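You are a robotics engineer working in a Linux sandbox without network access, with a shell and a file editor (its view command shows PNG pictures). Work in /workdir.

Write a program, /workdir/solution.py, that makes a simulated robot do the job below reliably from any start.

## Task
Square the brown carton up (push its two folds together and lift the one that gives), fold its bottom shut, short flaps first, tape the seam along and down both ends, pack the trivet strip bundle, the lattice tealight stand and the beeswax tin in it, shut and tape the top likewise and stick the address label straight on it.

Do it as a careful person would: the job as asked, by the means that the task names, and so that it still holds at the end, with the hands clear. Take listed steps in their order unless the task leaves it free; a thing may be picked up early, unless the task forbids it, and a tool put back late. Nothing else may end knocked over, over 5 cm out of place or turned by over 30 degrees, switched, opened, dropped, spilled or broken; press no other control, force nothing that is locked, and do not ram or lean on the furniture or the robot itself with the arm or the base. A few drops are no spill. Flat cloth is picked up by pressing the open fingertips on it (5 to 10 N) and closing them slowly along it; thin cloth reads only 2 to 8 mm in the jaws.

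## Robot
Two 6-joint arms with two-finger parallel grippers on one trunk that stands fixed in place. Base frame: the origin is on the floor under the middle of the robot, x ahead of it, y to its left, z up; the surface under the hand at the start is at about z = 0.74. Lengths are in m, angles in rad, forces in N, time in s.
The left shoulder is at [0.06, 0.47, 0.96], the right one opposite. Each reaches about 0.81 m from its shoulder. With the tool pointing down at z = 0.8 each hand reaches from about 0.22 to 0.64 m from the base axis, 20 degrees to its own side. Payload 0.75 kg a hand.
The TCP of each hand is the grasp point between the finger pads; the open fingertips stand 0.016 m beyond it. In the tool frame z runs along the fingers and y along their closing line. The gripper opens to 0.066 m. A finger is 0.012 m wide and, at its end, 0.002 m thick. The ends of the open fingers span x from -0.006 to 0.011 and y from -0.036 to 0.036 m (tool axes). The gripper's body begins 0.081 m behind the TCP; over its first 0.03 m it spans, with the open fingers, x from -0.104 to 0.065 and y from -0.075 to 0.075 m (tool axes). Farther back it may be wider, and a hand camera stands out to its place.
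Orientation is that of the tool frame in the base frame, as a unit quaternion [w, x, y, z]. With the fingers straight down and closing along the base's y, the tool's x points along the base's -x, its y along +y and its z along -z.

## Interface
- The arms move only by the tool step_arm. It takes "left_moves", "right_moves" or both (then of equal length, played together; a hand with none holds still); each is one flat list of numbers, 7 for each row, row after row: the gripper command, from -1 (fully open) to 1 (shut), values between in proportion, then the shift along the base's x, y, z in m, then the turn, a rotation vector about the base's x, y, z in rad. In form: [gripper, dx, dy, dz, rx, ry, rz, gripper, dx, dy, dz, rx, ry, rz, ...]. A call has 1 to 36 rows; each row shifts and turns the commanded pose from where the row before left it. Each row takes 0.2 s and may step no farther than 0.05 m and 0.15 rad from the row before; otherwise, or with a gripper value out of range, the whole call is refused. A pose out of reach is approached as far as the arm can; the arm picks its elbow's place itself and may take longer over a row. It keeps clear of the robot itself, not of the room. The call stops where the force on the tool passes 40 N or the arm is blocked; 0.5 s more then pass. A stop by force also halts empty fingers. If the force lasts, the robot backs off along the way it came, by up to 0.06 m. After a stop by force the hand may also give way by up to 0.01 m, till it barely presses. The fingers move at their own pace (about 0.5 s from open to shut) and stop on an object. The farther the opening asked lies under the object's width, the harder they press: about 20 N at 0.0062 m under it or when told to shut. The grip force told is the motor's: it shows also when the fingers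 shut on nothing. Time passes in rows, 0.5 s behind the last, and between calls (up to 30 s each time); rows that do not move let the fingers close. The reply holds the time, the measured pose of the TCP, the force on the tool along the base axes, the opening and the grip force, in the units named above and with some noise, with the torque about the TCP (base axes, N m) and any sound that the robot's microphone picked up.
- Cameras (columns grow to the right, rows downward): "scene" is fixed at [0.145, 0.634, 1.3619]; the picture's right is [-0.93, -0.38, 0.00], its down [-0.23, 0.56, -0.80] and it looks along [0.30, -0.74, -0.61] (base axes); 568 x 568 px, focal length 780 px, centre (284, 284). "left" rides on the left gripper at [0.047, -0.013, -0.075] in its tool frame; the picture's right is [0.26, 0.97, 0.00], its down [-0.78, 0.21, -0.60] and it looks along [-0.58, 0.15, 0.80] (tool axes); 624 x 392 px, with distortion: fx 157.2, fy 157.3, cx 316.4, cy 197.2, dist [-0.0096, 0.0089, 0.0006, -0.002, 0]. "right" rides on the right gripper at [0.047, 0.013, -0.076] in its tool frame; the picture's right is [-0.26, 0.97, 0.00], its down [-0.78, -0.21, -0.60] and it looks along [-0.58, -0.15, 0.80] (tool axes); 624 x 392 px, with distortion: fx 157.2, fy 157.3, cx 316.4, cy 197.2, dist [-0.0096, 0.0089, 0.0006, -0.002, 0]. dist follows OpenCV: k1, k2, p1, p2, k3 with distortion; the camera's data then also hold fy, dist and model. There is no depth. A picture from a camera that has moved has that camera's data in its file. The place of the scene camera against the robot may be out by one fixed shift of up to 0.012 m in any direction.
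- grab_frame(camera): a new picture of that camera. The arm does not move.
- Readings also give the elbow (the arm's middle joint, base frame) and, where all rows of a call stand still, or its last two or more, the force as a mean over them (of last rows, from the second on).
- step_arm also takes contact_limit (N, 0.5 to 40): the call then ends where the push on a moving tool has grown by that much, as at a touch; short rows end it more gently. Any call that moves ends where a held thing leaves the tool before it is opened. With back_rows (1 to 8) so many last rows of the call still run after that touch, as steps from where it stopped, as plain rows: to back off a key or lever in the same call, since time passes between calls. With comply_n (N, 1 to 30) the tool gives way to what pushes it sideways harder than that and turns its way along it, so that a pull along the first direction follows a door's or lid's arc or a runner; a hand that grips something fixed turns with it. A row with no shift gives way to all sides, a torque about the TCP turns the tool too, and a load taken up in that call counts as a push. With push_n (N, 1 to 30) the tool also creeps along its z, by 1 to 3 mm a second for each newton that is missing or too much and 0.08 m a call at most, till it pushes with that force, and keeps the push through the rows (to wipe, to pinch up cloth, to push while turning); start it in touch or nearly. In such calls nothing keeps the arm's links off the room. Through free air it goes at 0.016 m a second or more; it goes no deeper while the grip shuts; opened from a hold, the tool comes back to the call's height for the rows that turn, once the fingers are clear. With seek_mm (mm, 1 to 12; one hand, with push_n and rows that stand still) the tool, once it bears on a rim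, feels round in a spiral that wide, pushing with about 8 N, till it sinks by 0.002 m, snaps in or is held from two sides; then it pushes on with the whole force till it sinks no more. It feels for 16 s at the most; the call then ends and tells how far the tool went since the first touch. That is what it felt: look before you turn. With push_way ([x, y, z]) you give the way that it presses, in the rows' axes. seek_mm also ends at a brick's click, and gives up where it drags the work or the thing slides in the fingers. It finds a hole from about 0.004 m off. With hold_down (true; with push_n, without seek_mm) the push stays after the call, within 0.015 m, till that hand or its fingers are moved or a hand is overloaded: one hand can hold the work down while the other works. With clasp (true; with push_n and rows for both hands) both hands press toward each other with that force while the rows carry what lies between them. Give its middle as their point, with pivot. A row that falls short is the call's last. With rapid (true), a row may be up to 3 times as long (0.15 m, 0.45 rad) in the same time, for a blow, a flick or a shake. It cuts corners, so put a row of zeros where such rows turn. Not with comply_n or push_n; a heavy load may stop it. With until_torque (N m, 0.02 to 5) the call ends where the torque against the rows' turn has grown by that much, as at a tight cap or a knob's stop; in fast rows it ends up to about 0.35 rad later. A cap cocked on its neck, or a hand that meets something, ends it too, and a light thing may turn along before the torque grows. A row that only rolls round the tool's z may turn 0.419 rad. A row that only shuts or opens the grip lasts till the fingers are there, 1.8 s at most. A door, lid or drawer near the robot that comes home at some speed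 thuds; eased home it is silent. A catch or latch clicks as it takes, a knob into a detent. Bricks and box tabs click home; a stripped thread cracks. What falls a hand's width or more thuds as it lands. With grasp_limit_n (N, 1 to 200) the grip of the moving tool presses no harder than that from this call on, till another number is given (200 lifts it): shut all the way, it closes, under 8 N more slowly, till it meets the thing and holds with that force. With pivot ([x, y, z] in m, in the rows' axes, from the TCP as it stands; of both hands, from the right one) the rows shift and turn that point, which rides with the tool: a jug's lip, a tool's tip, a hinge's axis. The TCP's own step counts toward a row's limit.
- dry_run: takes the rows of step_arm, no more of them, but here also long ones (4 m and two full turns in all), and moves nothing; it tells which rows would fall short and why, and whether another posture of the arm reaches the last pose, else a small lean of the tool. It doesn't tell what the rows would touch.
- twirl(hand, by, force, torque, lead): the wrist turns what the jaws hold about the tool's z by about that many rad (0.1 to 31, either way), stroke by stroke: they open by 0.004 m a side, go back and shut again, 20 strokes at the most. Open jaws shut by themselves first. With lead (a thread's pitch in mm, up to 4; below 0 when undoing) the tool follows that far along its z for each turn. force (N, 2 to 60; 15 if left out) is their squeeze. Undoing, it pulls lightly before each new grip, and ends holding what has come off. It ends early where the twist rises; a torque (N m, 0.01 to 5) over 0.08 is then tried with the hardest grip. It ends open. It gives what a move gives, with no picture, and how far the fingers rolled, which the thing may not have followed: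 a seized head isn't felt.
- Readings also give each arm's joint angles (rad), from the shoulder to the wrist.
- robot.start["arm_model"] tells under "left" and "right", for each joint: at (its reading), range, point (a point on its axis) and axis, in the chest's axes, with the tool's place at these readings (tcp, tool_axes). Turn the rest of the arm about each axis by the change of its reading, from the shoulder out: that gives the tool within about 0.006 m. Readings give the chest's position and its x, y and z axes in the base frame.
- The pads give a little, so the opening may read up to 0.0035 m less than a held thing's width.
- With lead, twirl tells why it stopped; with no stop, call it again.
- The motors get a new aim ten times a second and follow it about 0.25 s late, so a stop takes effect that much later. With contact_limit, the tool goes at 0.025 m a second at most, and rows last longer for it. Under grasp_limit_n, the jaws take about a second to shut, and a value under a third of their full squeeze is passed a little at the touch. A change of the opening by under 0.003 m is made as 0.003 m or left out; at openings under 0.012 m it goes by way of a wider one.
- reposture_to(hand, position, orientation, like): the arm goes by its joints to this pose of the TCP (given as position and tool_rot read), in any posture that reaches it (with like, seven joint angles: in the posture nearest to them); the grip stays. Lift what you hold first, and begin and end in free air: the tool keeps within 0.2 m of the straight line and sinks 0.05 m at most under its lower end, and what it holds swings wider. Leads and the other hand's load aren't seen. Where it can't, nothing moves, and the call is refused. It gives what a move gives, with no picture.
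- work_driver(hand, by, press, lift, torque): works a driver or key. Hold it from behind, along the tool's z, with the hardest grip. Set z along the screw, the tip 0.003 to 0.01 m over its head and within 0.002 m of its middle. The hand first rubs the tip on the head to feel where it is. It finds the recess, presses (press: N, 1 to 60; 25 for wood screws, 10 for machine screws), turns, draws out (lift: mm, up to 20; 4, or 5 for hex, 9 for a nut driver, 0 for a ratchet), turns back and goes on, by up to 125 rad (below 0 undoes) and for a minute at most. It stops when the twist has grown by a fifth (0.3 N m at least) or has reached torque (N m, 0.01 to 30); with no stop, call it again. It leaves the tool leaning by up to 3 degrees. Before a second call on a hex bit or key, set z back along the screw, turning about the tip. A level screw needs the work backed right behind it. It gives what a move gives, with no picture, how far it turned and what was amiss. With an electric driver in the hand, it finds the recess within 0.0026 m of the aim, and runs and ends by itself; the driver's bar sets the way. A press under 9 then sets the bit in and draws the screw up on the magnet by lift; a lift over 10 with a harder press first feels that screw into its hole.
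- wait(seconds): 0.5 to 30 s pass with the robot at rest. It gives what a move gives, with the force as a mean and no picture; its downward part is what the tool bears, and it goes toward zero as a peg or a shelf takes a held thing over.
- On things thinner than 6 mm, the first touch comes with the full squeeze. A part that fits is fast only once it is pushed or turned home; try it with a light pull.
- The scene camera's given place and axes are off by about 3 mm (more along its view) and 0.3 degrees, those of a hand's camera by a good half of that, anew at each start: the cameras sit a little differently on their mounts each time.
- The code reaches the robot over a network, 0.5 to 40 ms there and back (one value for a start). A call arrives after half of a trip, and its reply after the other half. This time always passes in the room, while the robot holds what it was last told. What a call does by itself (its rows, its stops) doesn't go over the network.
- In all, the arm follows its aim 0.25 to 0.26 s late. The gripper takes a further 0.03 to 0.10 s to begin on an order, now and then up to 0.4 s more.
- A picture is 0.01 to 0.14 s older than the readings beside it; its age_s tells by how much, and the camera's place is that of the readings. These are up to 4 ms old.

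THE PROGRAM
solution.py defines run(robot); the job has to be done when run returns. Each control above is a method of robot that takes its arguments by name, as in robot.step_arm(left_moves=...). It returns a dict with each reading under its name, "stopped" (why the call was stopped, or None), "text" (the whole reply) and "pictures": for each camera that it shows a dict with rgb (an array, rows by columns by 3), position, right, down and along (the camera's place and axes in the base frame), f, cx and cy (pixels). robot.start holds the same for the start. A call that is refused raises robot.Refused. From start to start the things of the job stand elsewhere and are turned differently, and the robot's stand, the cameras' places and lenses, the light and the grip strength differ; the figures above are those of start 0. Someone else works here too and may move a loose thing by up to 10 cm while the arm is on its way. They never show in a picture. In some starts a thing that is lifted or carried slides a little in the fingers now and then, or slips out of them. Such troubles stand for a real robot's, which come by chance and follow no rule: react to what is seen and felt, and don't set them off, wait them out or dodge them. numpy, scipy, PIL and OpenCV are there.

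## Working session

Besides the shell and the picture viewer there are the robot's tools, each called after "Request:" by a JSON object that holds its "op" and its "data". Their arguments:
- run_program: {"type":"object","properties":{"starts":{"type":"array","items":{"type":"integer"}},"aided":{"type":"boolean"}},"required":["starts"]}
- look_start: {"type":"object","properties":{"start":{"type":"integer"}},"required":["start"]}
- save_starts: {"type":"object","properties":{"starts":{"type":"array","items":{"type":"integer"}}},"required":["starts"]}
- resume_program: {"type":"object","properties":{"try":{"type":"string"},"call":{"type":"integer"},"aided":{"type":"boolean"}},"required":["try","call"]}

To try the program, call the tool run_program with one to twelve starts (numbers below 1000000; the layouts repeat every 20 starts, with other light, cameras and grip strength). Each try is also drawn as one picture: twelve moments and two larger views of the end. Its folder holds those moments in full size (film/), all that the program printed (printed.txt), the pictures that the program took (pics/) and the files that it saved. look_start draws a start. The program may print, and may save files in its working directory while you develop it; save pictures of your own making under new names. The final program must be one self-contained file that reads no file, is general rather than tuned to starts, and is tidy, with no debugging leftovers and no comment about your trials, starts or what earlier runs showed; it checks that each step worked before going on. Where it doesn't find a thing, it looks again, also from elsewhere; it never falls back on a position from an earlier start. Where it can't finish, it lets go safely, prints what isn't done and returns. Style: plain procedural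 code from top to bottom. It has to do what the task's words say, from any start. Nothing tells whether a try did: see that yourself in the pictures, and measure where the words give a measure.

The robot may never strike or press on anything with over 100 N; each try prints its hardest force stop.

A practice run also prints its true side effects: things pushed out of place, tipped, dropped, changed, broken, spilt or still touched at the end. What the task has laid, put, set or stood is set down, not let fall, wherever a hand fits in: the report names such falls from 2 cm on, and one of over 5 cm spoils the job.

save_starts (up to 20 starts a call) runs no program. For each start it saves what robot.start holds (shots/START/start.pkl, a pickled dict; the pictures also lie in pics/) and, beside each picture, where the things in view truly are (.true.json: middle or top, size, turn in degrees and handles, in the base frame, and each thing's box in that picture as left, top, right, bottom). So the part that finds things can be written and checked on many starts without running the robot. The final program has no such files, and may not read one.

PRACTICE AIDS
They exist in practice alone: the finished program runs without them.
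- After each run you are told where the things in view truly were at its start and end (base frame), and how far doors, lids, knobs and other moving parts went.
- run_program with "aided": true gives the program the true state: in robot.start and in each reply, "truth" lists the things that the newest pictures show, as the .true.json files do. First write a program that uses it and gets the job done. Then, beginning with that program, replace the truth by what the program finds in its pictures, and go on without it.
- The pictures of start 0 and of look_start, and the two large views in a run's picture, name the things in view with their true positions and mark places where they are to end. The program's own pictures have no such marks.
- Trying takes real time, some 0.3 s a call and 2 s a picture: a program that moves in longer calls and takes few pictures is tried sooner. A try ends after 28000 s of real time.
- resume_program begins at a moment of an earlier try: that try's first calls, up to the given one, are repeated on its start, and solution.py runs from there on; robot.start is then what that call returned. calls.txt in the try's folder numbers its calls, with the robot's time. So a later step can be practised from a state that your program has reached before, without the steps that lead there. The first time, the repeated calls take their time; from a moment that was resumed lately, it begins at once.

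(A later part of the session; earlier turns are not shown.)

```bash
cd /workdir; cat dev/src/j_label.py dev/src/z_run.py; echo ------; cat dev/w.py; echo ------; cat dev/dry.py; echo -----; cat dev/s; cat dev/build; cat dev/ed.py
```

```text
# ---------------------------------------------------------------- the label
# A place of the label is its middle and the direction away from the end that is pinched.
# A pinch is the pitch and the twist of the left hand against it, and the side of the camera.

LABEL = vec(0.057, 0.038, 0.0002)
PINCHES = list(itertools.product((20, 24), (0, -12, -24, -36), (1, -1)))
FEEDER, PINCHED, HANGING = 0.075, 0.016, 0.098


def pinch_aim(middle, way, pinch, back=0.0, gap=None):
    pitch, twist, side = pinch
    R = about(np.cross(Z, way), pitch) @ about(Z, twist) @ frame(way, side * np.cross(Z, way))
    return middle - (LABEL[0] - PINCHED) * way - R @ vec(0.0025, 0, TIP + back), R, gap


def label_goal():
    return on_seam(0, 0) + 0.027 * away(carton()[1]), seamwise()


def dab_aim(ahead, up, gap, force=0.0):
    """The right fingertips on the label, so far to the right of its middle."""
    middle, way = label_goal()
    return *touching(middle + ahead * way + up * Z, -Z, way, 12), gap, -force * Z


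def peel_label():
    """Pinches the end that stands out of the feeder and brings the label over the carton."""
    def path(pinch):
        (place, yaw), (goal, along) = THING["label"], label_goal()
        middle, way = place + (TABLE + FEEDER) * Z, compass(yaw)
        free = middle - 0.02 * way + 0.11 * Z
        steps = [(middle - 0.03 * way + 0.09 * Z, way), (middle - 0.03 * way, way), (middle, way),
                 (middle - 0.015 * way + 0.015 * Z, way), (middle - 0.025 * way + 0.05 * Z, way)]
        steps += [(free + t * level(goal - free), compass(yaw + t * (heading(along) - yaw))) for t in np.linspace(0, 1, 20)]
        return [pinch_aim(*step, pinch) for step in steps + [(goal, along)]]

    def merit(pinch):
        room = hand_room(*path(pinch)[1][:2], obstacles("label"))
        return min(best_posture("left", path(pinch))[0], 0.15, 10 * room) + 0.002 * pinch[1]

    for _ in range(3):
        pinch = max(PINCHES, key=merit)
        reach({"left": [(*path(pinch)[0][:2], OPEN), *path(pinch)]})
        if refind("label", "left"):
            break
        search_for("label")
    else:
        raise RuntimeError("the label does not lie still")
    aims = path(pinch)
    go({"left": (*aims[1][:2], 0.024)})
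    settle("left")
    go({"left": aims[2]}, step=0.01)
    go({"left": (None, None, 0)}, still=3, free=False)
    for aim in aims[3:6]:
        go({"left": aim}, step=0.008, free=False)
    play({"left": aims[6:-1]})
    return pinch


def fit_label(picture, end, way, droop):
    """How far the label is shifted ahead and to the left and is turned, if the picture shows it."""
    def model(y):
        R = about(Z, heading(way)) @ about(Y, droop + y[3]) @ about(Z, y[2])
        return seen_from(as_boxes([(end + R @ vec(LABEL[0] - PINCHED + y[0], y[1], 0), R, LABEL)]), *camera_pose(picture))

    edges = edge_points(LABEL[None], 0.004)
    edges = [column[edges[1][:, 2] > 0] for column in edges]
    fit = max((fit_edges(picture, picture["white"], edges, model, np.diag(vec(0.004, 0.005, 6, 0.1 + droop / 10) ** 2))
               for _ in range(5)), key=lambda f: f["score"])
    print('   label fit',fit["y"],round(fit["share"],2))
    return fit["y"][:3] if fit["share"] > 0.5 else None


def stick_label():
    """Lays the label beside the seam from its far end on, and presses it down all over."""
    def lowered(height, gap=None, back=0.0):
        middle, way = label_goal()
        end = middle + (LABEL[0] - np.sqrt(HANGING ** 2 - height ** 2)) * way + height * Z
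        way = about(Z, -askew[2]) @ way
        return pinch_aim(end + (LABEL[0] - PINCHED - askew[0]) * way - askew[1] * np.cross(Z, way), way, pinch, back, gap)

    def view():
        return look("right", slide=0.002)[0], seamwise()

    for _ in range(3):
        go_home(*HANDS)
        pinch = peel_label()
        reach({"right": [dab_aim(0.09, 0.11, OPEN), dab_aim(0.05, 0, OPEN), dab_aim(-0.05, 0, OPEN)]})
        picture, way = view()
        askew = fit_label(picture, fingertips("left") + 0.0025 * pose("left")[1][:, 0], way, pinch[0] + 14)
        if askew is not None:
            break
    else:
        raise RuntimeError("the label is not in the hand")
    go({"left": lowered(0.064)}, step=0.01)
    settle("left")
    play({"left": [lowered(height) for height in np.linspace(0.06, 0.006, 14)]}, free=False)
    go({"right": dab_aim(0.04, 0.025, 0.04)})
    settle("right", within=0.002)
    go({"right": dab_aim(0.04, 0, 0.04, 5)}, step=0.008, still=2)
    go({"left": lowered(0.01, 0.012)}, still=2, free=False)
    go({"left": lowered(0.01, 0.012, 0.03)}, step=0.005, free=False)
    go({"left": lowered(0.03, OPEN, 0.1)})
    for gap in (0.054, 0.02):
        play({"right": [dab_aim(ahead, up, gap, force) for ahead in np.linspace(0.047, -0.047, 6)
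                        for up, force in ((0.01, 0), (0.01, 0), (0.002, 0), (0, 5), (0, 5), (0.002, 0), (0.01, 0))]}, free=False)
    go({"right": dab_aim(0.06, 0.09, OPEN)})
    picture, way = view()
    askew = fit_label(picture, label_goal()[0] - (LABEL[0] - PINCHED) * way, way, 0)
    if askew is None or abs(askew[2]) > 5:
        raise RuntimeError("the label does not lie straight")


# ---------------------------------------------------------------- the job

def begin(robot):
    LINK.update(robot=robot, reading=robot.start)
    BELIEF.update(x=np.zeros(45), P=np.zeros((45, 45)), axes=np.eye(3))
    for hand in HANDS:
        ARM[hand] = {"gap": OPEN, "bias": SAG, "load": []}
        adopt(hand)


def let_go():
    """Stops pushing, lays the gun down if it is held, and takes the open hands up and away."""
    for hand in HANDS:
        if hand == "right" and GUN and opening(hand) > 0.015:
            go({hand: gun_aim(0.28, 0.04, 8)}, step=0.02, free=False)
            put_gun()
        with contextlib.suppress(RuntimeError):
            p, R = pose(hand)
            go({hand: (p - 0.03 * R[:, 2] + 0.02 * Z, R)}, step=0.01, free=False)
            go({hand: overhead(hand, ARM[hand]["p"], R)}, step=0.02, free=False)
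        swing({hand: [at_home(hand, ARM[hand]["q"])]}, {hand: OPEN})
        reposture(hand, ARM[hand]["q"])
    GUN.clear()


def insist(step, *arguments):
    """Does a step; after a mishap it lets go, looks at the carton anew and tries again."""
    for _ in range(3):
        try:
            return step(*arguments)
        except RuntimeError as trouble:
            print(f"Trying again, as {trouble}.")
            let_go()
            look_from_above()
    return step(*arguments)


def turn(quarters):
    for _ in range(quarters):
        insist(turn_carton, upper_flap(-X))


def square_up():
    make_room(plan_site())
    insist(open_folds)
    insist(roll_over, onto_flaps, -Z)


def fold_shut():
    insist(crease_short_flaps)
    turn(1)
    insist(crease_long_flaps)
    turn(1)


def fold_bottom():
    insist(start_short_flaps)
    fold_shut()


def tape_seam():
    insist(tape_half)
    turn(2)
    insist(tape_half)


def turn_over():
    insist(roll_over, onto_side, -X)
    insist(roll_over, onto_bottom, Z)


def fill():
    insist(splay)
    insist(pack)
    insist(unsplay)


STEPS = (("find the things", find_everything), ("square the carton up", square_up),
         ("fold the bottom shut", fold_bottom), ("tape the bottom", tape_seam),
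         ("turn the carton over", turn_over), ("pack the goods", fill), ("fold the top shut", fold_shut),
         ("tape the top", tape_seam), ("stick the label on", stick_label))


def run(robot):
    begin(robot)
    for done, (_, step) in enumerate(STEPS):
        try:
            step()
        except RuntimeError as trouble:
            print(f"Stopped, as {trouble}. Not done: {', '.join(name for name, _ in STEPS[done:])}.")
            break
    with contextlib.suppress(RuntimeError):
        let_go()
------
"""dev wrapper around sol.py: counts calls, keeps truth, saves/restores state"""
import sys, pickle, glob, os, traceback, time
sys.path.insert(0,'/workdir/dev')
import numpy as np
import sol
from sol import *
import box
np.set_printoptions(precision=4,suppress=True,linewidth=170)
D={'n':0,'T':{},'new':{},'pics':[]}
STATE=[k for k in ('ARM','BELIEF','THING','SITE','GUN') if hasattr(sol,k)]
_call=sol.call; _take=sol.take
def dcall(name,**kw):
    D['n']+=1; r=_call(name,**kw)
    if name=='grab_frame' and r.get('truth') is not None: D['new']={t['name']:t for t in r['truth']}; D['T'].update(D['new'])
    if r.get('heard') and D.get('loud',1): print('      heard',D['n'],r['heard'])
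    if r.get('stopped') or 'out of reach' in r.get('text','') or 'would meet' in r.get('text',''): print('   STOP',D['n'],name,r.get('stopped'),[l[:160] for l in r['text'].split('\n') if 'reach' in l or 'meet' in l])
    snap(); return r
def dtake(name):
    p=_take(name); p['truth']=D['new']; p['n']=D['n']; return p
sol.call=call=dcall; sol.take=take=dtake
def snap():
    if D.get('dry'): return
    with open('states.pkl','ab') as f: pickle.dump(dict(n=D['n'],T=D['T'],reading={k:v for k,v in LINK['reading'].items() if k not in('pictures','truth','arm_model')},**{k:getattr(sol,k) for k in STATE}),f)
def states(run,start='*'):
    o={}
    with open(glob.glob(f'/workdir/runs/{run:03d}_start{start}')[0]+'/states.pkl','rb') as f:
        while True:
            try: s=pickle.load(f)
            except EOFError: return o
            o[s['n']]=s
def restore(robot,run,n,start='*'):
    s=states(run,start)[n]; D.update(n=n,T=s['T']); LINK.update(robot=robot,reading=s['reading'])
    for k in STATE: getattr(sol,k).clear(); getattr(sol,k).update(s.get(k,{}))
def mark(name): snap(); print('MARK',name,'call',D['n'],'t',LINK['reading']['time_s'])
def slim(p): return {k:v for k,v in p.items() if k not in('light','warmth','card','red','yellow','wood','vivid','white','clear')}
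def guard(f):
    def run(robot):
        try: f(robot)
        except Exception as e:
            print('ABORT',repr(e)[:200],[(t.name,t.lineno) for t in traceback.extract_tb(e.__traceback__)][1:])
        if not D.get('dry'): snap(); print('.\n'*3+' '*3000)
    return run
NAMES={'trivet':'trivet strip bundle','stand':'lattice tealight stand','tin':'beeswax tin','label':'address label','gun':'red tape gun'}
def true_place(name,T=None):
    t=(T or D['T'])[NAMES[name]]; c=np.array(t['handles'][0] if name=='gun' else t['centre']); return c+D.get('off',NIL),t['yaw']+(90 if name=='label' else 0)
PERIOD={'trivet':180,'stand':90,'tin':1,'label':180,'gun':360}
def to_robot(p,R=None):
    Q,t=D['T'].get('frame',(np.eye(3),NIL)); return Q@p+t if R is None else (Q@p+t,Q@R)
def true_place(name,T=None):
    t=(T or D['T'])[NAMES[name]]; c=np.array(t['handles'][0] if name=='gun' else t['centre']); return to_robot(c),t['yaw']+(90 if name=='label' else 0)+heading(D['T'].get('frame',(np.eye(3),))[0][:,0])
def align():
    D['T'].pop('frame',None); N=[n for n in NAMES if NAMES[n] in D['T']]
    a=level(np.array([true_place(n)[0] for n in N]+[box.state(D['T'])[0]]*3)); b=level(np.array([THING[n][0] for n in N]+[carton()[0]]*3)); A,B=a-a.mean(0),b-b.mean(0)
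    Q=about(Z,np.degrees(np.arctan2(np.cross(A,B)[:,2].sum(),(A*B).sum()))); D['T']['frame']=Q,b.mean(0)-Q@a.mean(0)
    print('align',(D['T']['frame'][1]*1000).round(),round(heading(Q[:,0]),1),'worst',np.abs(A@Q.T-B).max().round(4))
FL=[f'{n} {e} flap' for e in('top','bottom') for n in box.WALLS]
def truth(T=None):
    p,R,th,ang=box.state(T or D['T']); return (*to_robot(p,R),th,np.array([ang.get(k,np.nan) for k in FL]))
def compare(tag,T):
    p,R,c,f=carton(); s='%s n=%d (%.3f %.3f %.3f) yaw %.0f c %.0f f %s'%(tag,D['n'],*p,heading(R[:,0]),c,' '.join('%.0f'%a for a in f))
    try:
        q,Q,th,g=truth(T); e=(p-q)*1000; a=np.degrees(np.linalg.norm(turn_between(R,Q))); s+=' | err %.0f %.0f %.0f a %.1f c %.0f'%(*e,a,c-th)+''.join(' f%d=%.0f'%(i,g[i]) for i in range(8) if abs(f[i]-g[i])>5)
    except Exception as e: s+=' | no truth'
    print(s)
_look=sol.look
def dlook(*cams,**kw):
    if D.get('dry'): return [0,0]
    B={k:v.copy() for k,v in BELIEF.items()}; got=[]; tk=sol.take; sol.take=lambda c:(got.append(tk(c)),got[-1])[1]
    try: return _look(*cams,**kw)
    finally:
        sol.take=tk; T={}
        for p in got: T.update(p['truth'])
        tag=sys._getframe(1).f_code.co_name
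        with open('looks.pkl','ab') as f: pickle.dump(dict(tag=tag,n=D['n'],B=B,kw=kw,pics=[slim(p) for p in got],T=T,frame=D['T'].get('frame')),f)
        if D.get('loud',1): compare(tag,T)
        snap()
sol.look=look=dlook
def true_gun(T):
    g=T['red tape gun']; p,R=pose('right'); h,c=[R.T@(to_robot(np.array(v))-p) for v in (g['handles'][0],g['centre'])]
    ax=unit((c-h)*[1,0,1]); tw=np.arctan2((c-h)[1],np.hypot((c-h)[0],(c-h)[2]))-np.arctan2(.018,.093); G=rotation(tw*np.cross(ax,Y))@np.column_stack([ax,Y,np.cross(ax,Y)])
    return h,G,np.degrees(np.arctan2(ax[0],ax[2])),np.degrees(tw)
def tell_gun(tag,cams=('right',)):
    if D.get('dry'): return
    pics=[take(c) for c in cams]; T={}
    for q in pics: T.update(q['truth'])
    with open('guns.pkl','ab') as f: pickle.dump(dict(tag=tag,n=D['n'],B={k:v.copy() for k,v in BELIEF.items()},pics=[slim(p) for p in pics],T=T,frame=D['T'].get('frame')),f)
    if 'red tape gun' not in T: print(tag,'no gun'); return
    h,G,a,tw=true_gun(T); p,R=pose('right'); r=p+R@(h+G@ROLLER); s='%s n=%d h %s swing %.1f twist %.1f'%(tag,D['n'],(h*1000).round(),a,tw)
    try:
        q,Q,th,g=truth(T); u=outward(Q,'right'); d=r-q-LID*Z; s+=' roller %.0f %.0f %.0f'%(1000*(d@u),1000*(d@np.cross(Z,u)),1000*d[2])+' carton %s tilt %.1f'%(((q-carton()[0])*1000).round(),np.degrees(np.arccos(abs(Q[2,2]))))
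    except Exception: pass
    print(s,'e',[((pose(k)[0]-ARM[k]['p'])*1000).round() for k in HANDS]); return h,G
_measure=sol.measure_gun
def dmeasure(first=False):
    if D.get('dry'): return
    got=[]; tk=sol.take; sol.take=lambda c:(got.append(tk(c)),got[-1])[1]; before=GUN['state']
    try: _measure(first)
    finally:
        sol.take=tk; T=got[0]['truth']; snap()
        with open('guns.pkl','ab') as f: pickle.dump(dict(tag='m',n=D['n'],before=before,first=first,B={k:v.copy() for k,v in BELIEF.items()},pics=[slim(got[0])],T=T,frame=D['T'].get('frame')),f)
        if 'red tape gun' in T:
            h,G,a,tw=true_gun(T); q,Q=in_hand(GUN['state']); e=(q+Q@ROLLER-h-G@ROLLER)*1000
            if D.get('loud',1) or np.abs(e).max()>7: print('gun n=%d h %s swing %.0f twist %.0f err %s'%(D['n'],(h*1000).round(),a,tw,e.round()))
sol.measure_gun=measure_gun=dmeasure
def marked(name):
    f=getattr(sol,name)
    def g(*a,**k):
        r=f(*a,**k)
        if name=='find_everything' and not D.get('dry'): D['T0']=dict(D['T']); align()
        if not D.get('dry'): mark(name+(':'+a[0] if a and isinstance(a[0],str) else '')+(' -> %s'%r if isinstance(r,bool) else ''))
        return r
    g.__name__=name; setattr(sol,name,g); globals()[name]=g
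for _n in 'find_everything make_room drag open_folds roll_over start_short_flaps crease_short_flaps turn_carton crease_long_flaps tape_half splay carry search_for unsplay peel_label stick_label'.split(): marked(_n)
< truncated lines 321-372 >
...pt Exception as e: o+=' %s FAIL %s %s'%(name,e,[(t.name,t.lineno) for t in traceback.extract_tb(e.__traceback__)][2:4]); break
        if r.log: v=np.array([l[2:] for l in r.log]); o+=' |%s room %.0f%s lim %.2f r %.2f hh %.0f body %.0f'%(name,v[:,0].min()*1000,r.log[v[:,0].argmin()][1][0],v[:,1].min(),v[:,2].max(),v[:,3].min()*1000,v[:,4].min()*1000)+(' @'+r.log[v[:,0].argmin()][0] if v[:,0].min()<D.get('warn',0.012) else '')
        if isinstance(x,str): o+=' '+x
    print(o,'(%.0fs)'%(time.time()-t))
-----
#!/usr/bin/env python3
# summary of the last run(s): dev/s [run]
import sys,glob,re,os
runs=sorted(glob.glob('/workdir/runs/*_start*')); pick=['%03d'%int(a) for a in sys.argv[1:]] or [os.path.basename(runs[-1])[:3]]
for d in runs:
    if os.path.basename(d)[:3] not in pick or not os.path.exists(d+'/printed.txt'): continue
    L=[l.rstrip() for l in open(d+'/printed.txt') if l.strip(' .\n')]; M=[l for l in L if l.startswith('MARK')]
    print(os.path.basename(d),len(M),'marks; last:',M[-1][5:] if M else '')
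    for l in L:
        m=re.search(r'err (\S+) (\S+) (\S+) a (\S+) c (\S+)(.*)',l); bad=False
        if m: bad=max(abs(float(m[i])) for i in (1,2,3))>5 or float(m[4])>2.5 or abs(float(m[5]))>3 or m[6].strip()
        if bad or re.search('ABORT|STOP|LOST|search_for|Not done|thud|RETRY',l): print('   ',re.sub(r'\s+',' ',l)[:230])
#!/bin/bash
cat /workdir/dev/src/*.py > /workdir/dev/sol.py
def edit(f,*pairs):
    p='/workdir/dev/src/'+f; s=open(p).read()
    for a,b in pairs:
        if isinstance(a,tuple): i=s.index(a[0]); j=s.index(a[1],i) if a[1] else len(s); s=s[:i]+b+s[j:]
        else: assert s.count(a)==1,(f,a,s.count(a)); s=s.replace(a,b)
    open(p,'w').write(s)
```

```bash
cd /workdir; sed -n '/^def marked/,$p' dev/w.py; echo ------; cat dev/dry.py; echo -----; for f in /tmp/d5.py /tmp/d6.py /tmp/d7.py /tmp/d10.py dev/d1.py; do echo "== $f"; cat $f; done; ls dev; nproc
```

```text
def marked(name):
    f=getattr(sol,name)
    def g(*a,**k):
        r=f(*a,**k)
        if name=='find_everything' and not D.get('dry'): D['T0']=dict(D['T']); align()
        if not D.get('dry'): mark(name+(':'+a[0] if a and isinstance(a[0],str) else '')+(' -> %s'%r if isinstance(r,bool) else ''))
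        return r
    g.__name__=name; setattr(sol,name,g); globals()[name]=g
for _n in 'find_everything make_room drag open_folds roll_over start_short_flaps crease_short_flaps turn_carton crease_long_flaps tape_half splay carry search_for unsplay peel_label stick_label'.split(): marked(_n)
_pp=sol.pick_and_put
def dpp(hand,width,path,boxed):
    r=_pp(hand,width,path,boxed)
    if not D.get('dry'): print('   put',hand,width,'from',path[1][0].round(3),'to',path[-1][0].round(3),'ok' if r else 'LOST')
    return r
sol.pick_and_put=dpp
sol.STEPS=tuple((a,getattr(sol,b.__name__)) for a,b in sol.STEPS)
------
"""kinematic stand-in for the robot"""
from w import *
import w, json
class Fake:
    def __init__(s,n):
        s.start=pickle.load(open(f'/workdir/shots/{n}/start.pkl','rb')); LINK['reading']=s.start; s.q={h:read_joints(h) for h in HANDS}; s.c={h:forward(h,s.q[h]) for h in HANDS}; s.g={h:OPEN for h in HANDS}; s.t=0; s.lim=200; s.log=[]
    def reply(s):
        r=dict(stopped=None,text='',time_s=s.t)
        for h in HANDS:
            p,R=forward(h,s.q[h]); r.update({h+'_position':p,h+'_tool_rot':np.roll(Rotation.from_matrix(R).as_quat(),1),h+'_joint angles':np.insert(s.q[h]*JOINT_SIGN[h],2,0),h+'_finger_gap':s.g[h],h+'_force':NIL})
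        return r
    def step_arm(s,**k):
        wh='/'.join('%s:%d'%(f.name,f.lineno) for f in traceback.extract_stack() if f.filename.endswith('sol.py') and f.name not in ('call','send','follow','play','go','shift','swing','travel'))[-40:]
        s.t+=0.5+0.2*max(len(k.get(h+'_moves',[]))//7 for h in HANDS)
        for rows in zip(*[[(h,r) for r in np.reshape(k[h+'_moves'],(-1,7))] for h in HANDS if h+'_moves' in k]):
            for h,r in rows:
                s.c[h]=s.c[h][0]+r[1:4],rotation(r[4:])@s.c[h][1]; q=inverse(h,*s.c[h],s.q[h]); s.g[h]=(1-r[0])/2*OPEN+0.012*(k.get('grasp_limit_n',s.lim)<100)
                if q is not None: s.q[h]=q
                if BELIEF.get('x') is not None and THING:
                    a=hand_room(*forward(h,s.q[h]),obstacles('carton',*D.get('ignore',())),HP)
                    if h=='right' and GUN and D.get('gunroom',1): a=min(a,clearance(GP(s),obstacles('carton','gun')))
                    s.log.append((wh,h,a,min(*(s.q[h]-LOWEST),*(HIGHEST-s.q[h])),np.linalg.norm(chain(h,s.q[h])[2][4]-SHOULDER[h]),pair(s),hand_room(*forward(h,s.q[h]),carton_boxes(*carton()),HB)))
        s.lim=k.get('grasp_limit_n',s.lim); return s.reply()
    def reposture_to(s,hand,position,orientation,like):
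        s.q[hand]=np.delete(like,2)*JOINT_SIGN[hand]; s.c[hand]=forward(hand,s.q[hand]); return s.reply()
    def wait(s,seconds): s.t+=seconds; return s.reply()
HP=outline(hand_boxes(0.05)); HB=outline(hand_boxes(0.0)[8:])
def GP(s):
    p,R=forward('right',s.q['right']); q,Q=in_hand(GUN['state']); return (GO@Q.T+q)@R.T+p
GO=outline(GUN_BOXES)[::3]
def pair(s):
    p,R=forward('left',s.q['left']); return clearance(HP@R.T+p,as_boxes(moved(hand_boxes(s.g['right']),*forward('right',s.q['right']))))
L=pickle.load(open('/workdir/dev/layouts.pkl','rb'))
def setup(n):
    D['dry']=1; sol.SAG=np.zeros(6); sol.FRICTION=np.zeros(6); sol.STIFFNESS=vec(80,160,160,50,80,20)*1e4; r=Fake(n); THING.clear(); begin(r)
    travel({h:vec(*HOME[h],0,1.5,0) for h in HANDS}); THING.update(L[n][0]); expect(*L[n][1:],2); sol.print=lambda *a,**k:0
    sol.bare_spots=lambda p:0; sol.take=lambda c:None; sol.observe=lambda p:100; sol.locate=lambda name,*a,**k:(1,*THING[name])
    return r
def stages(n,steps):
    r=setup(n); o='%2d'%n; t=time.time()
    for name,f in steps:
        r.log=[]
        try: x=f()
        except Exception as e: o+=' %s FAIL %s %s'%(name,e,[(t.name,t.lineno) for t in traceback.extract_tb(e.__traceback__)][2:4]); break
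        if r.log: v=np.array([l[2:] for l in r.log]); o+=' |%s room %.0f%s lim %.2f r %.2f hh %.0f body %.0f'%(name,v[:,0].min()*1000,r.log[v[:,0].argmin()][1][0],v[:,1].min(),v[:,2].max(),v[:,3].min()*1000,v[:,4].min()*1000)+(' @'+r.log[v[:,0].argmin()][0] if v[:,0].min()<D.get('warn',0.012) else '')
        if isinstance(x,str): o+=' '+x
    print(o,'(%.0fs)'%(time.time()-t))
-----
== /tmp/d5.py
import sys; sys.path.insert(0,'/workdir/dev')
from dry import *
D['ignore']=('gun',*GOODS)
def put(up): GUN.clear(); SITE['spot']=vec(0.32,-0.17,0); expect(vec(0.32,-0.17,ON_BOTTOM if up>0 else ON_FLAPS),frame(up*Z,Y),90,dict.fromkeys(range(8),0)); expect(flaps=dict(zip(upper_flaps(),(52,52,87,87)))); [THING.pop(g,0) for g in GOODS]
for n in map(int,sys.argv[1:]): stages(n,[('p',lambda:put(-1)),('tape',tape_half),('p',lambda:put(1)),('tape',tape_half)])
== /tmp/d6.py
import sys; sys.path.insert(0,'/workdir/dev')
from dry import *
D['warn']=0.004
def room():
    notes.clear(); b=plan_site(); make_room(b); notes.append('||'); LINK['robot'].log=[]
    expect(SITE['spot']+ON_BOTTOM*Z,frame(Z,Y),90,{**dict.fromkeys(range(4,8),90),**dict.fromkeys(range(4),0)})
_pp=sol.pick_and_put; notes=[]
def pp(hand,width,path,boxed):
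    n=[k for k in GOODS if GOODS[k][1]==width][0]; D['ignore']=(n,); B=obstacles(n)
    notes.append('%s:%s(%.2f,%.2f) %d/%d lean%d'%(hand[0],n[:3],*path[-1][0][:2],hand_room(*path[1],B)*1000,hand_room(*path[-1],B,LETTING_GO[n])*1000,np.degrees(np.arccos(-path[1][1][2,2])))); return _pp(hand,width,path,boxed)
sol.pick_and_put=pp
def pk():
    pack(); return ' '.join(notes)
for n in map(int,sys.argv[1:]): D['ignore']=(); stages(n,[('room',room),('splay',splay),('pack',pk),('unsplay',unsplay)])
== /tmp/d7.py
import sys; n=int(sys.argv[1]); sys.argv=sys.argv[:2]
exec(open('/tmp/d6.py').read())
print({k:(v[0].round(3).tolist(),round(float(v[1]))) for k,v in THING.items()}); print(notes)
name=[g for g in SLOTS if THING[g][0][2]==0][0]; boxes, middle = obstacles(name), level(carton()[0])
landings = {lean: sorted((g for slot in slots(name) for g in grasps("right", name, *slot, lean, boxes)), key=lambda g: -g[0]) for lean in LEANS}
print({l:[(round(g[0]*1000),round(heading(g[2][:,0]))) for g in v] for l,v in landings.items()})
print({l:[(round(g[0]*1000),round(heading(g[2][:,0]))) for g in grasps('left',name,*THING[name],l,boxes)] for l in LEANS})
shell = as_boxes([block(middle + TABLE * Z, vec(2 * FLANK, 2 * END + 0.03, 0.2))])
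for place in list(table_places(name, middle + vec(-0.05, 0.2, 0)))[:5]:
    print(place,[(lean,len(s),round(route("right", name, place, s, ends, boxes)[0]*1000)) for lean, ends in landings.items() if ends for s in [grasps("right", name, *place, lean, boxes)]])
== /tmp/d10.py
import sys; sys.path.insert(0,'/workdir/dev')
from dry import *
sol.fit_label=lambda *a:NIL
for n in range(20):
    def prep():
        for g in GOODS: THING.pop(g)
        expect(vec(.32,-.17,ON_BOTTOM),about(Z,-90),90,dict.fromkeys(range(8),90)); D['ignore']=('label',)
    pk=sol.peel_label
    def lab():
        sol.peel_label=lambda:(D.__setitem__('pin',pk()),D['pin'])[1]; stick_label(); sol.peel_label=pk; return str(D['pin'])
    stages(n,[('prep',prep),('label',lab)])
== dev/d1.py
import sys; sys.path.insert(0,'/workdir/dev')
from dry import *
def room():
    b=plan_site(); old=dict(THING); make_room(b); r=LINK['robot']; r.log=[]
    return 'spot %.2f %.2f flat %.2f %.2f %d '%(*SITE['spot'][:2],*SITE['flat'][0][:2],SITE['flat'][1])+' '.join('%s(%.2f %.2f)'%(n[:3],*THING[n][0][:2]) for n in GOODS if np.linalg.norm(old[n][0]-THING[n][0])>0.001)
for n in map(int,sys.argv[1:]) if sys.argv[1:] else range(20): stages(n,[('room',room),('drag',drag),('open',lambda:open_folds(0.0065)),('stand',lambda:roll_over(onto_flaps)),('flip',lambda:(expect(R=about(Z,180)@carton()[1],corner=90,flaps=dict.fromkeys(range(4,8),90)),roll_over(onto_side),roll_over(onto_bottom)))])
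__pycache__
box.py
build
cal.py
cal2.py
cal3.py
cal4.py
cal5.py
crop.py
d1.py
dry
dry.py
ed.py
fric.py
kin.py
layouts.pkl
lib0.py
lib1.py
lib2.py
lk.py
looks.py
looks2.py
maps.py
mont.py
ov.py
p
plot.py
pnp.py
pp
reg.py
s
sol.py
src
st.py
stack.py
sv.py
top.py
truth.py
vis.py
w.py
2
```

```bash
cd /workdir; grep -h "long 96\|long 85\|   short" runs/08[2-5]*/printed.txt | head -30; grep -h "^splay\|^unsplay\|^approach" runs/08[2-5]*/printed.txt | cut -c1-150 | head -50
```

```text
   short [(array([ 0.7,  3.6, -3.3]), array([ 2.,  3., -1.])), (array([-0.7, -3.6, -3.3]), array([ 0.,  0., -1.]))]
   short [(array([ 1. ,  5.1, -4.7]), array([2., 3., 2.])), (array([-1. , -5.1, -4.7]), array([1., 1., 2.]))]
   long 85 85 [array([-6., -3.,  1.]), array([-2.,  1.,  1.])]
   long 96 87 [array([-4., -4.,  7.]), array([-0.,  3.,  9.])]
   short [(array([ 0. ,  3.7, -3.3]), array([ 0., -2., -7.])), (array([-0. , -3.7, -3.3]), array([ 0.,  1., -0.]))]
   short [(array([ 0. ,  5.2, -4.7]), array([ 1., -2., -3.])), (array([-0. , -5.2, -4.7]), array([1., 1., 3.]))]
   long 85 86 [array([5., 1., 0.]), array([ 1., -2., -1.])]
   long 96 87 [array([ 4., -4.,  9.]), array([3., 3., 7.])]
   short [(array([ 0.2,  3.7, -3.3]), array([ 1., -1., -2.])), (array([-0.2, -3.7, -3.3]), array([-1.,  0., -3.]))]
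   short [(array([ 0.2,  5.2, -4.7]), array([ 2., -1.,  2.])), (array([-0.2, -5.2, -4.7]), array([-1.,  1., -0.]))]
   long 85 86 [array([-3., -2.,  0.]), array([1., 0., 0.])]
   long 96 86 [array([-1., -4.,  9.]), array([3., 3., 8.])]
approach n=402 (0.325 -0.175 0.792) yaw -92 c 89 f -61 -1 -54 1 89 91 91 93 | err -0 1 -0 a 0.3 c -0
unsplay n=423 (0.318 -0.172 0.792) yaw -102 c 89 f -6 -1 -1 1 89 92 92 93 | err -0 2 -0 a 0.3 c -0
approach n=426 (0.319 -0.173 0.793) yaw -102 c 89 f -6 -1 -1 1 89 92 91 91 | err 0 2 1 a 0.5 c -0
approach n=438 (0.316 -0.170 0.793) yaw -102 c 89 f -6 85 -1 85 89 91 91 91 | err -1 2 1 a 0.4 c 0
approach n=452 (0.318 -0.169 0.792) yaw -177 c 89 f -6 86 -0 85 89 91 91 91 | err -1 1 0 a 0.5 c 0
approach n=474 (0.318 -0.166 0.793) yaw -178 c 89 f 48 88 53 86 89 91 91 91 | err -1 2 0 a 0.3 c -1
approach n=542 (0.324 -0.172 0.792) yaw 92 c 89 f 90 90 90 90 89 91 91 91 | err -1 2 -0 a 0.5 c 0
approach n=553 (0.322 -0.168 0.792) yaw 2 c 89 f 90 89 89 90 89 91 91 91 | err -1 2 -0 a 0.2 c -0
approach n=100 (0.320 -0.171 0.861) yaw -91 c 91 f 2 -0 1 -0 1 -0 -1 -1 | err -6 -2 -0 a 0.6 c 0
approach n=107 (0.323 -0.173 0.862) yaw -90 c 90 f 2 -0 1 0 -1 48 -0 46 | err -5 -2 1 a 0.4 c -0
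approach n=120 (0.320 -0.169 0.862) yaw -90 c 87 f 2 0 0 0 -1 84 0 85 | err -5 -1 1 a 0.5 c -0
approach n=134 (0.314 -0.171 0.861) yaw -179 c 90 f 2 -0 -0 0 -1 86 1 85 | err -6 -2 -0 a 0.5 c 0
approach n=156 (0.317 -0.175 0.862) yaw -179 c 90 f 1 -1 -0 0 54 86 53 85 | err -5 -0 1 a 0.5 c 0
approach n=221 (0.317 -0.173 0.861) yaw 95 c 89 f 1 0 0 -0 90 90 90 90 | err -5 -1 -1 a 0.9 c -0
approach n=234 (0.317 -0.170 0.861) yaw 1 c 89 f 1 0 1 -1 90 89 90 90 | err -5 -1 -0 a 0.6 c -0
approach n=356 (0.324 -0.177 0.793) yaw -91 c 89 f 1 -1 1 -0 89 92 90 92 | err -5 -3 1 a 0.7 c 0
splay n=382 (0.324 -0.174 0.793) yaw -92 c 89 f -62 -1 -61 1 89 93 91 92 | err -5 -2 1 a 0.5 c 0
approach n=92 (0.318 -0.169 0.862) yaw -91 c 91 f 0 0 0 -0 1 -1 -0 0 | err -5 2 0 a 0.3 c -0
approach n=100 (0.322 -0.171 0.861) yaw -92 c 89 f 0 1 0 -0 1 46 0 41 | err -4 1 0 a 0.3 c -0
approach n=110 (0.318 -0.169 0.861) yaw -92 c 88 f 1 1 -0 -1 0 84 1 85 | err -6 2 -1 a 0.3 c -0
approach n=122 (0.314 -0.169 0.860) yaw -179 c 91 f 1 1 0 -1 0 86 1 85 | err -4 2 -1 a 0.2 c 0
approach n=143 (0.316 -0.168 0.862) yaw -179 c 90 f 1 0 -0 -0 54 88 53 87 | err -3 3 1 a 0.2 c 1
approach n=207 (0.319 -0.171 0.860) yaw 93 c 89 f 1 0 -0 -0 90 90 90 90 | err -5 2 -2 a 0.3 c -0
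approach n=221 (0.317 -0.168 0.861) yaw 1 c 90 f 1 0 -0 -1 90 90 90 90 | err -3 3 -0 a 0.1 c 0
approach n=328 (0.328 -0.173 0.794) yaw -95 c 85 f 1 2 1 -0 89 90 89 90 | err 6 2 2 a 4.7 c -5
splay n=352 (0.328 -0.175 0.792) yaw -94 c 86 f -60 1 -54 -0 89 89 89 91 | err -1 1 -0 a 0.5 c -3
```

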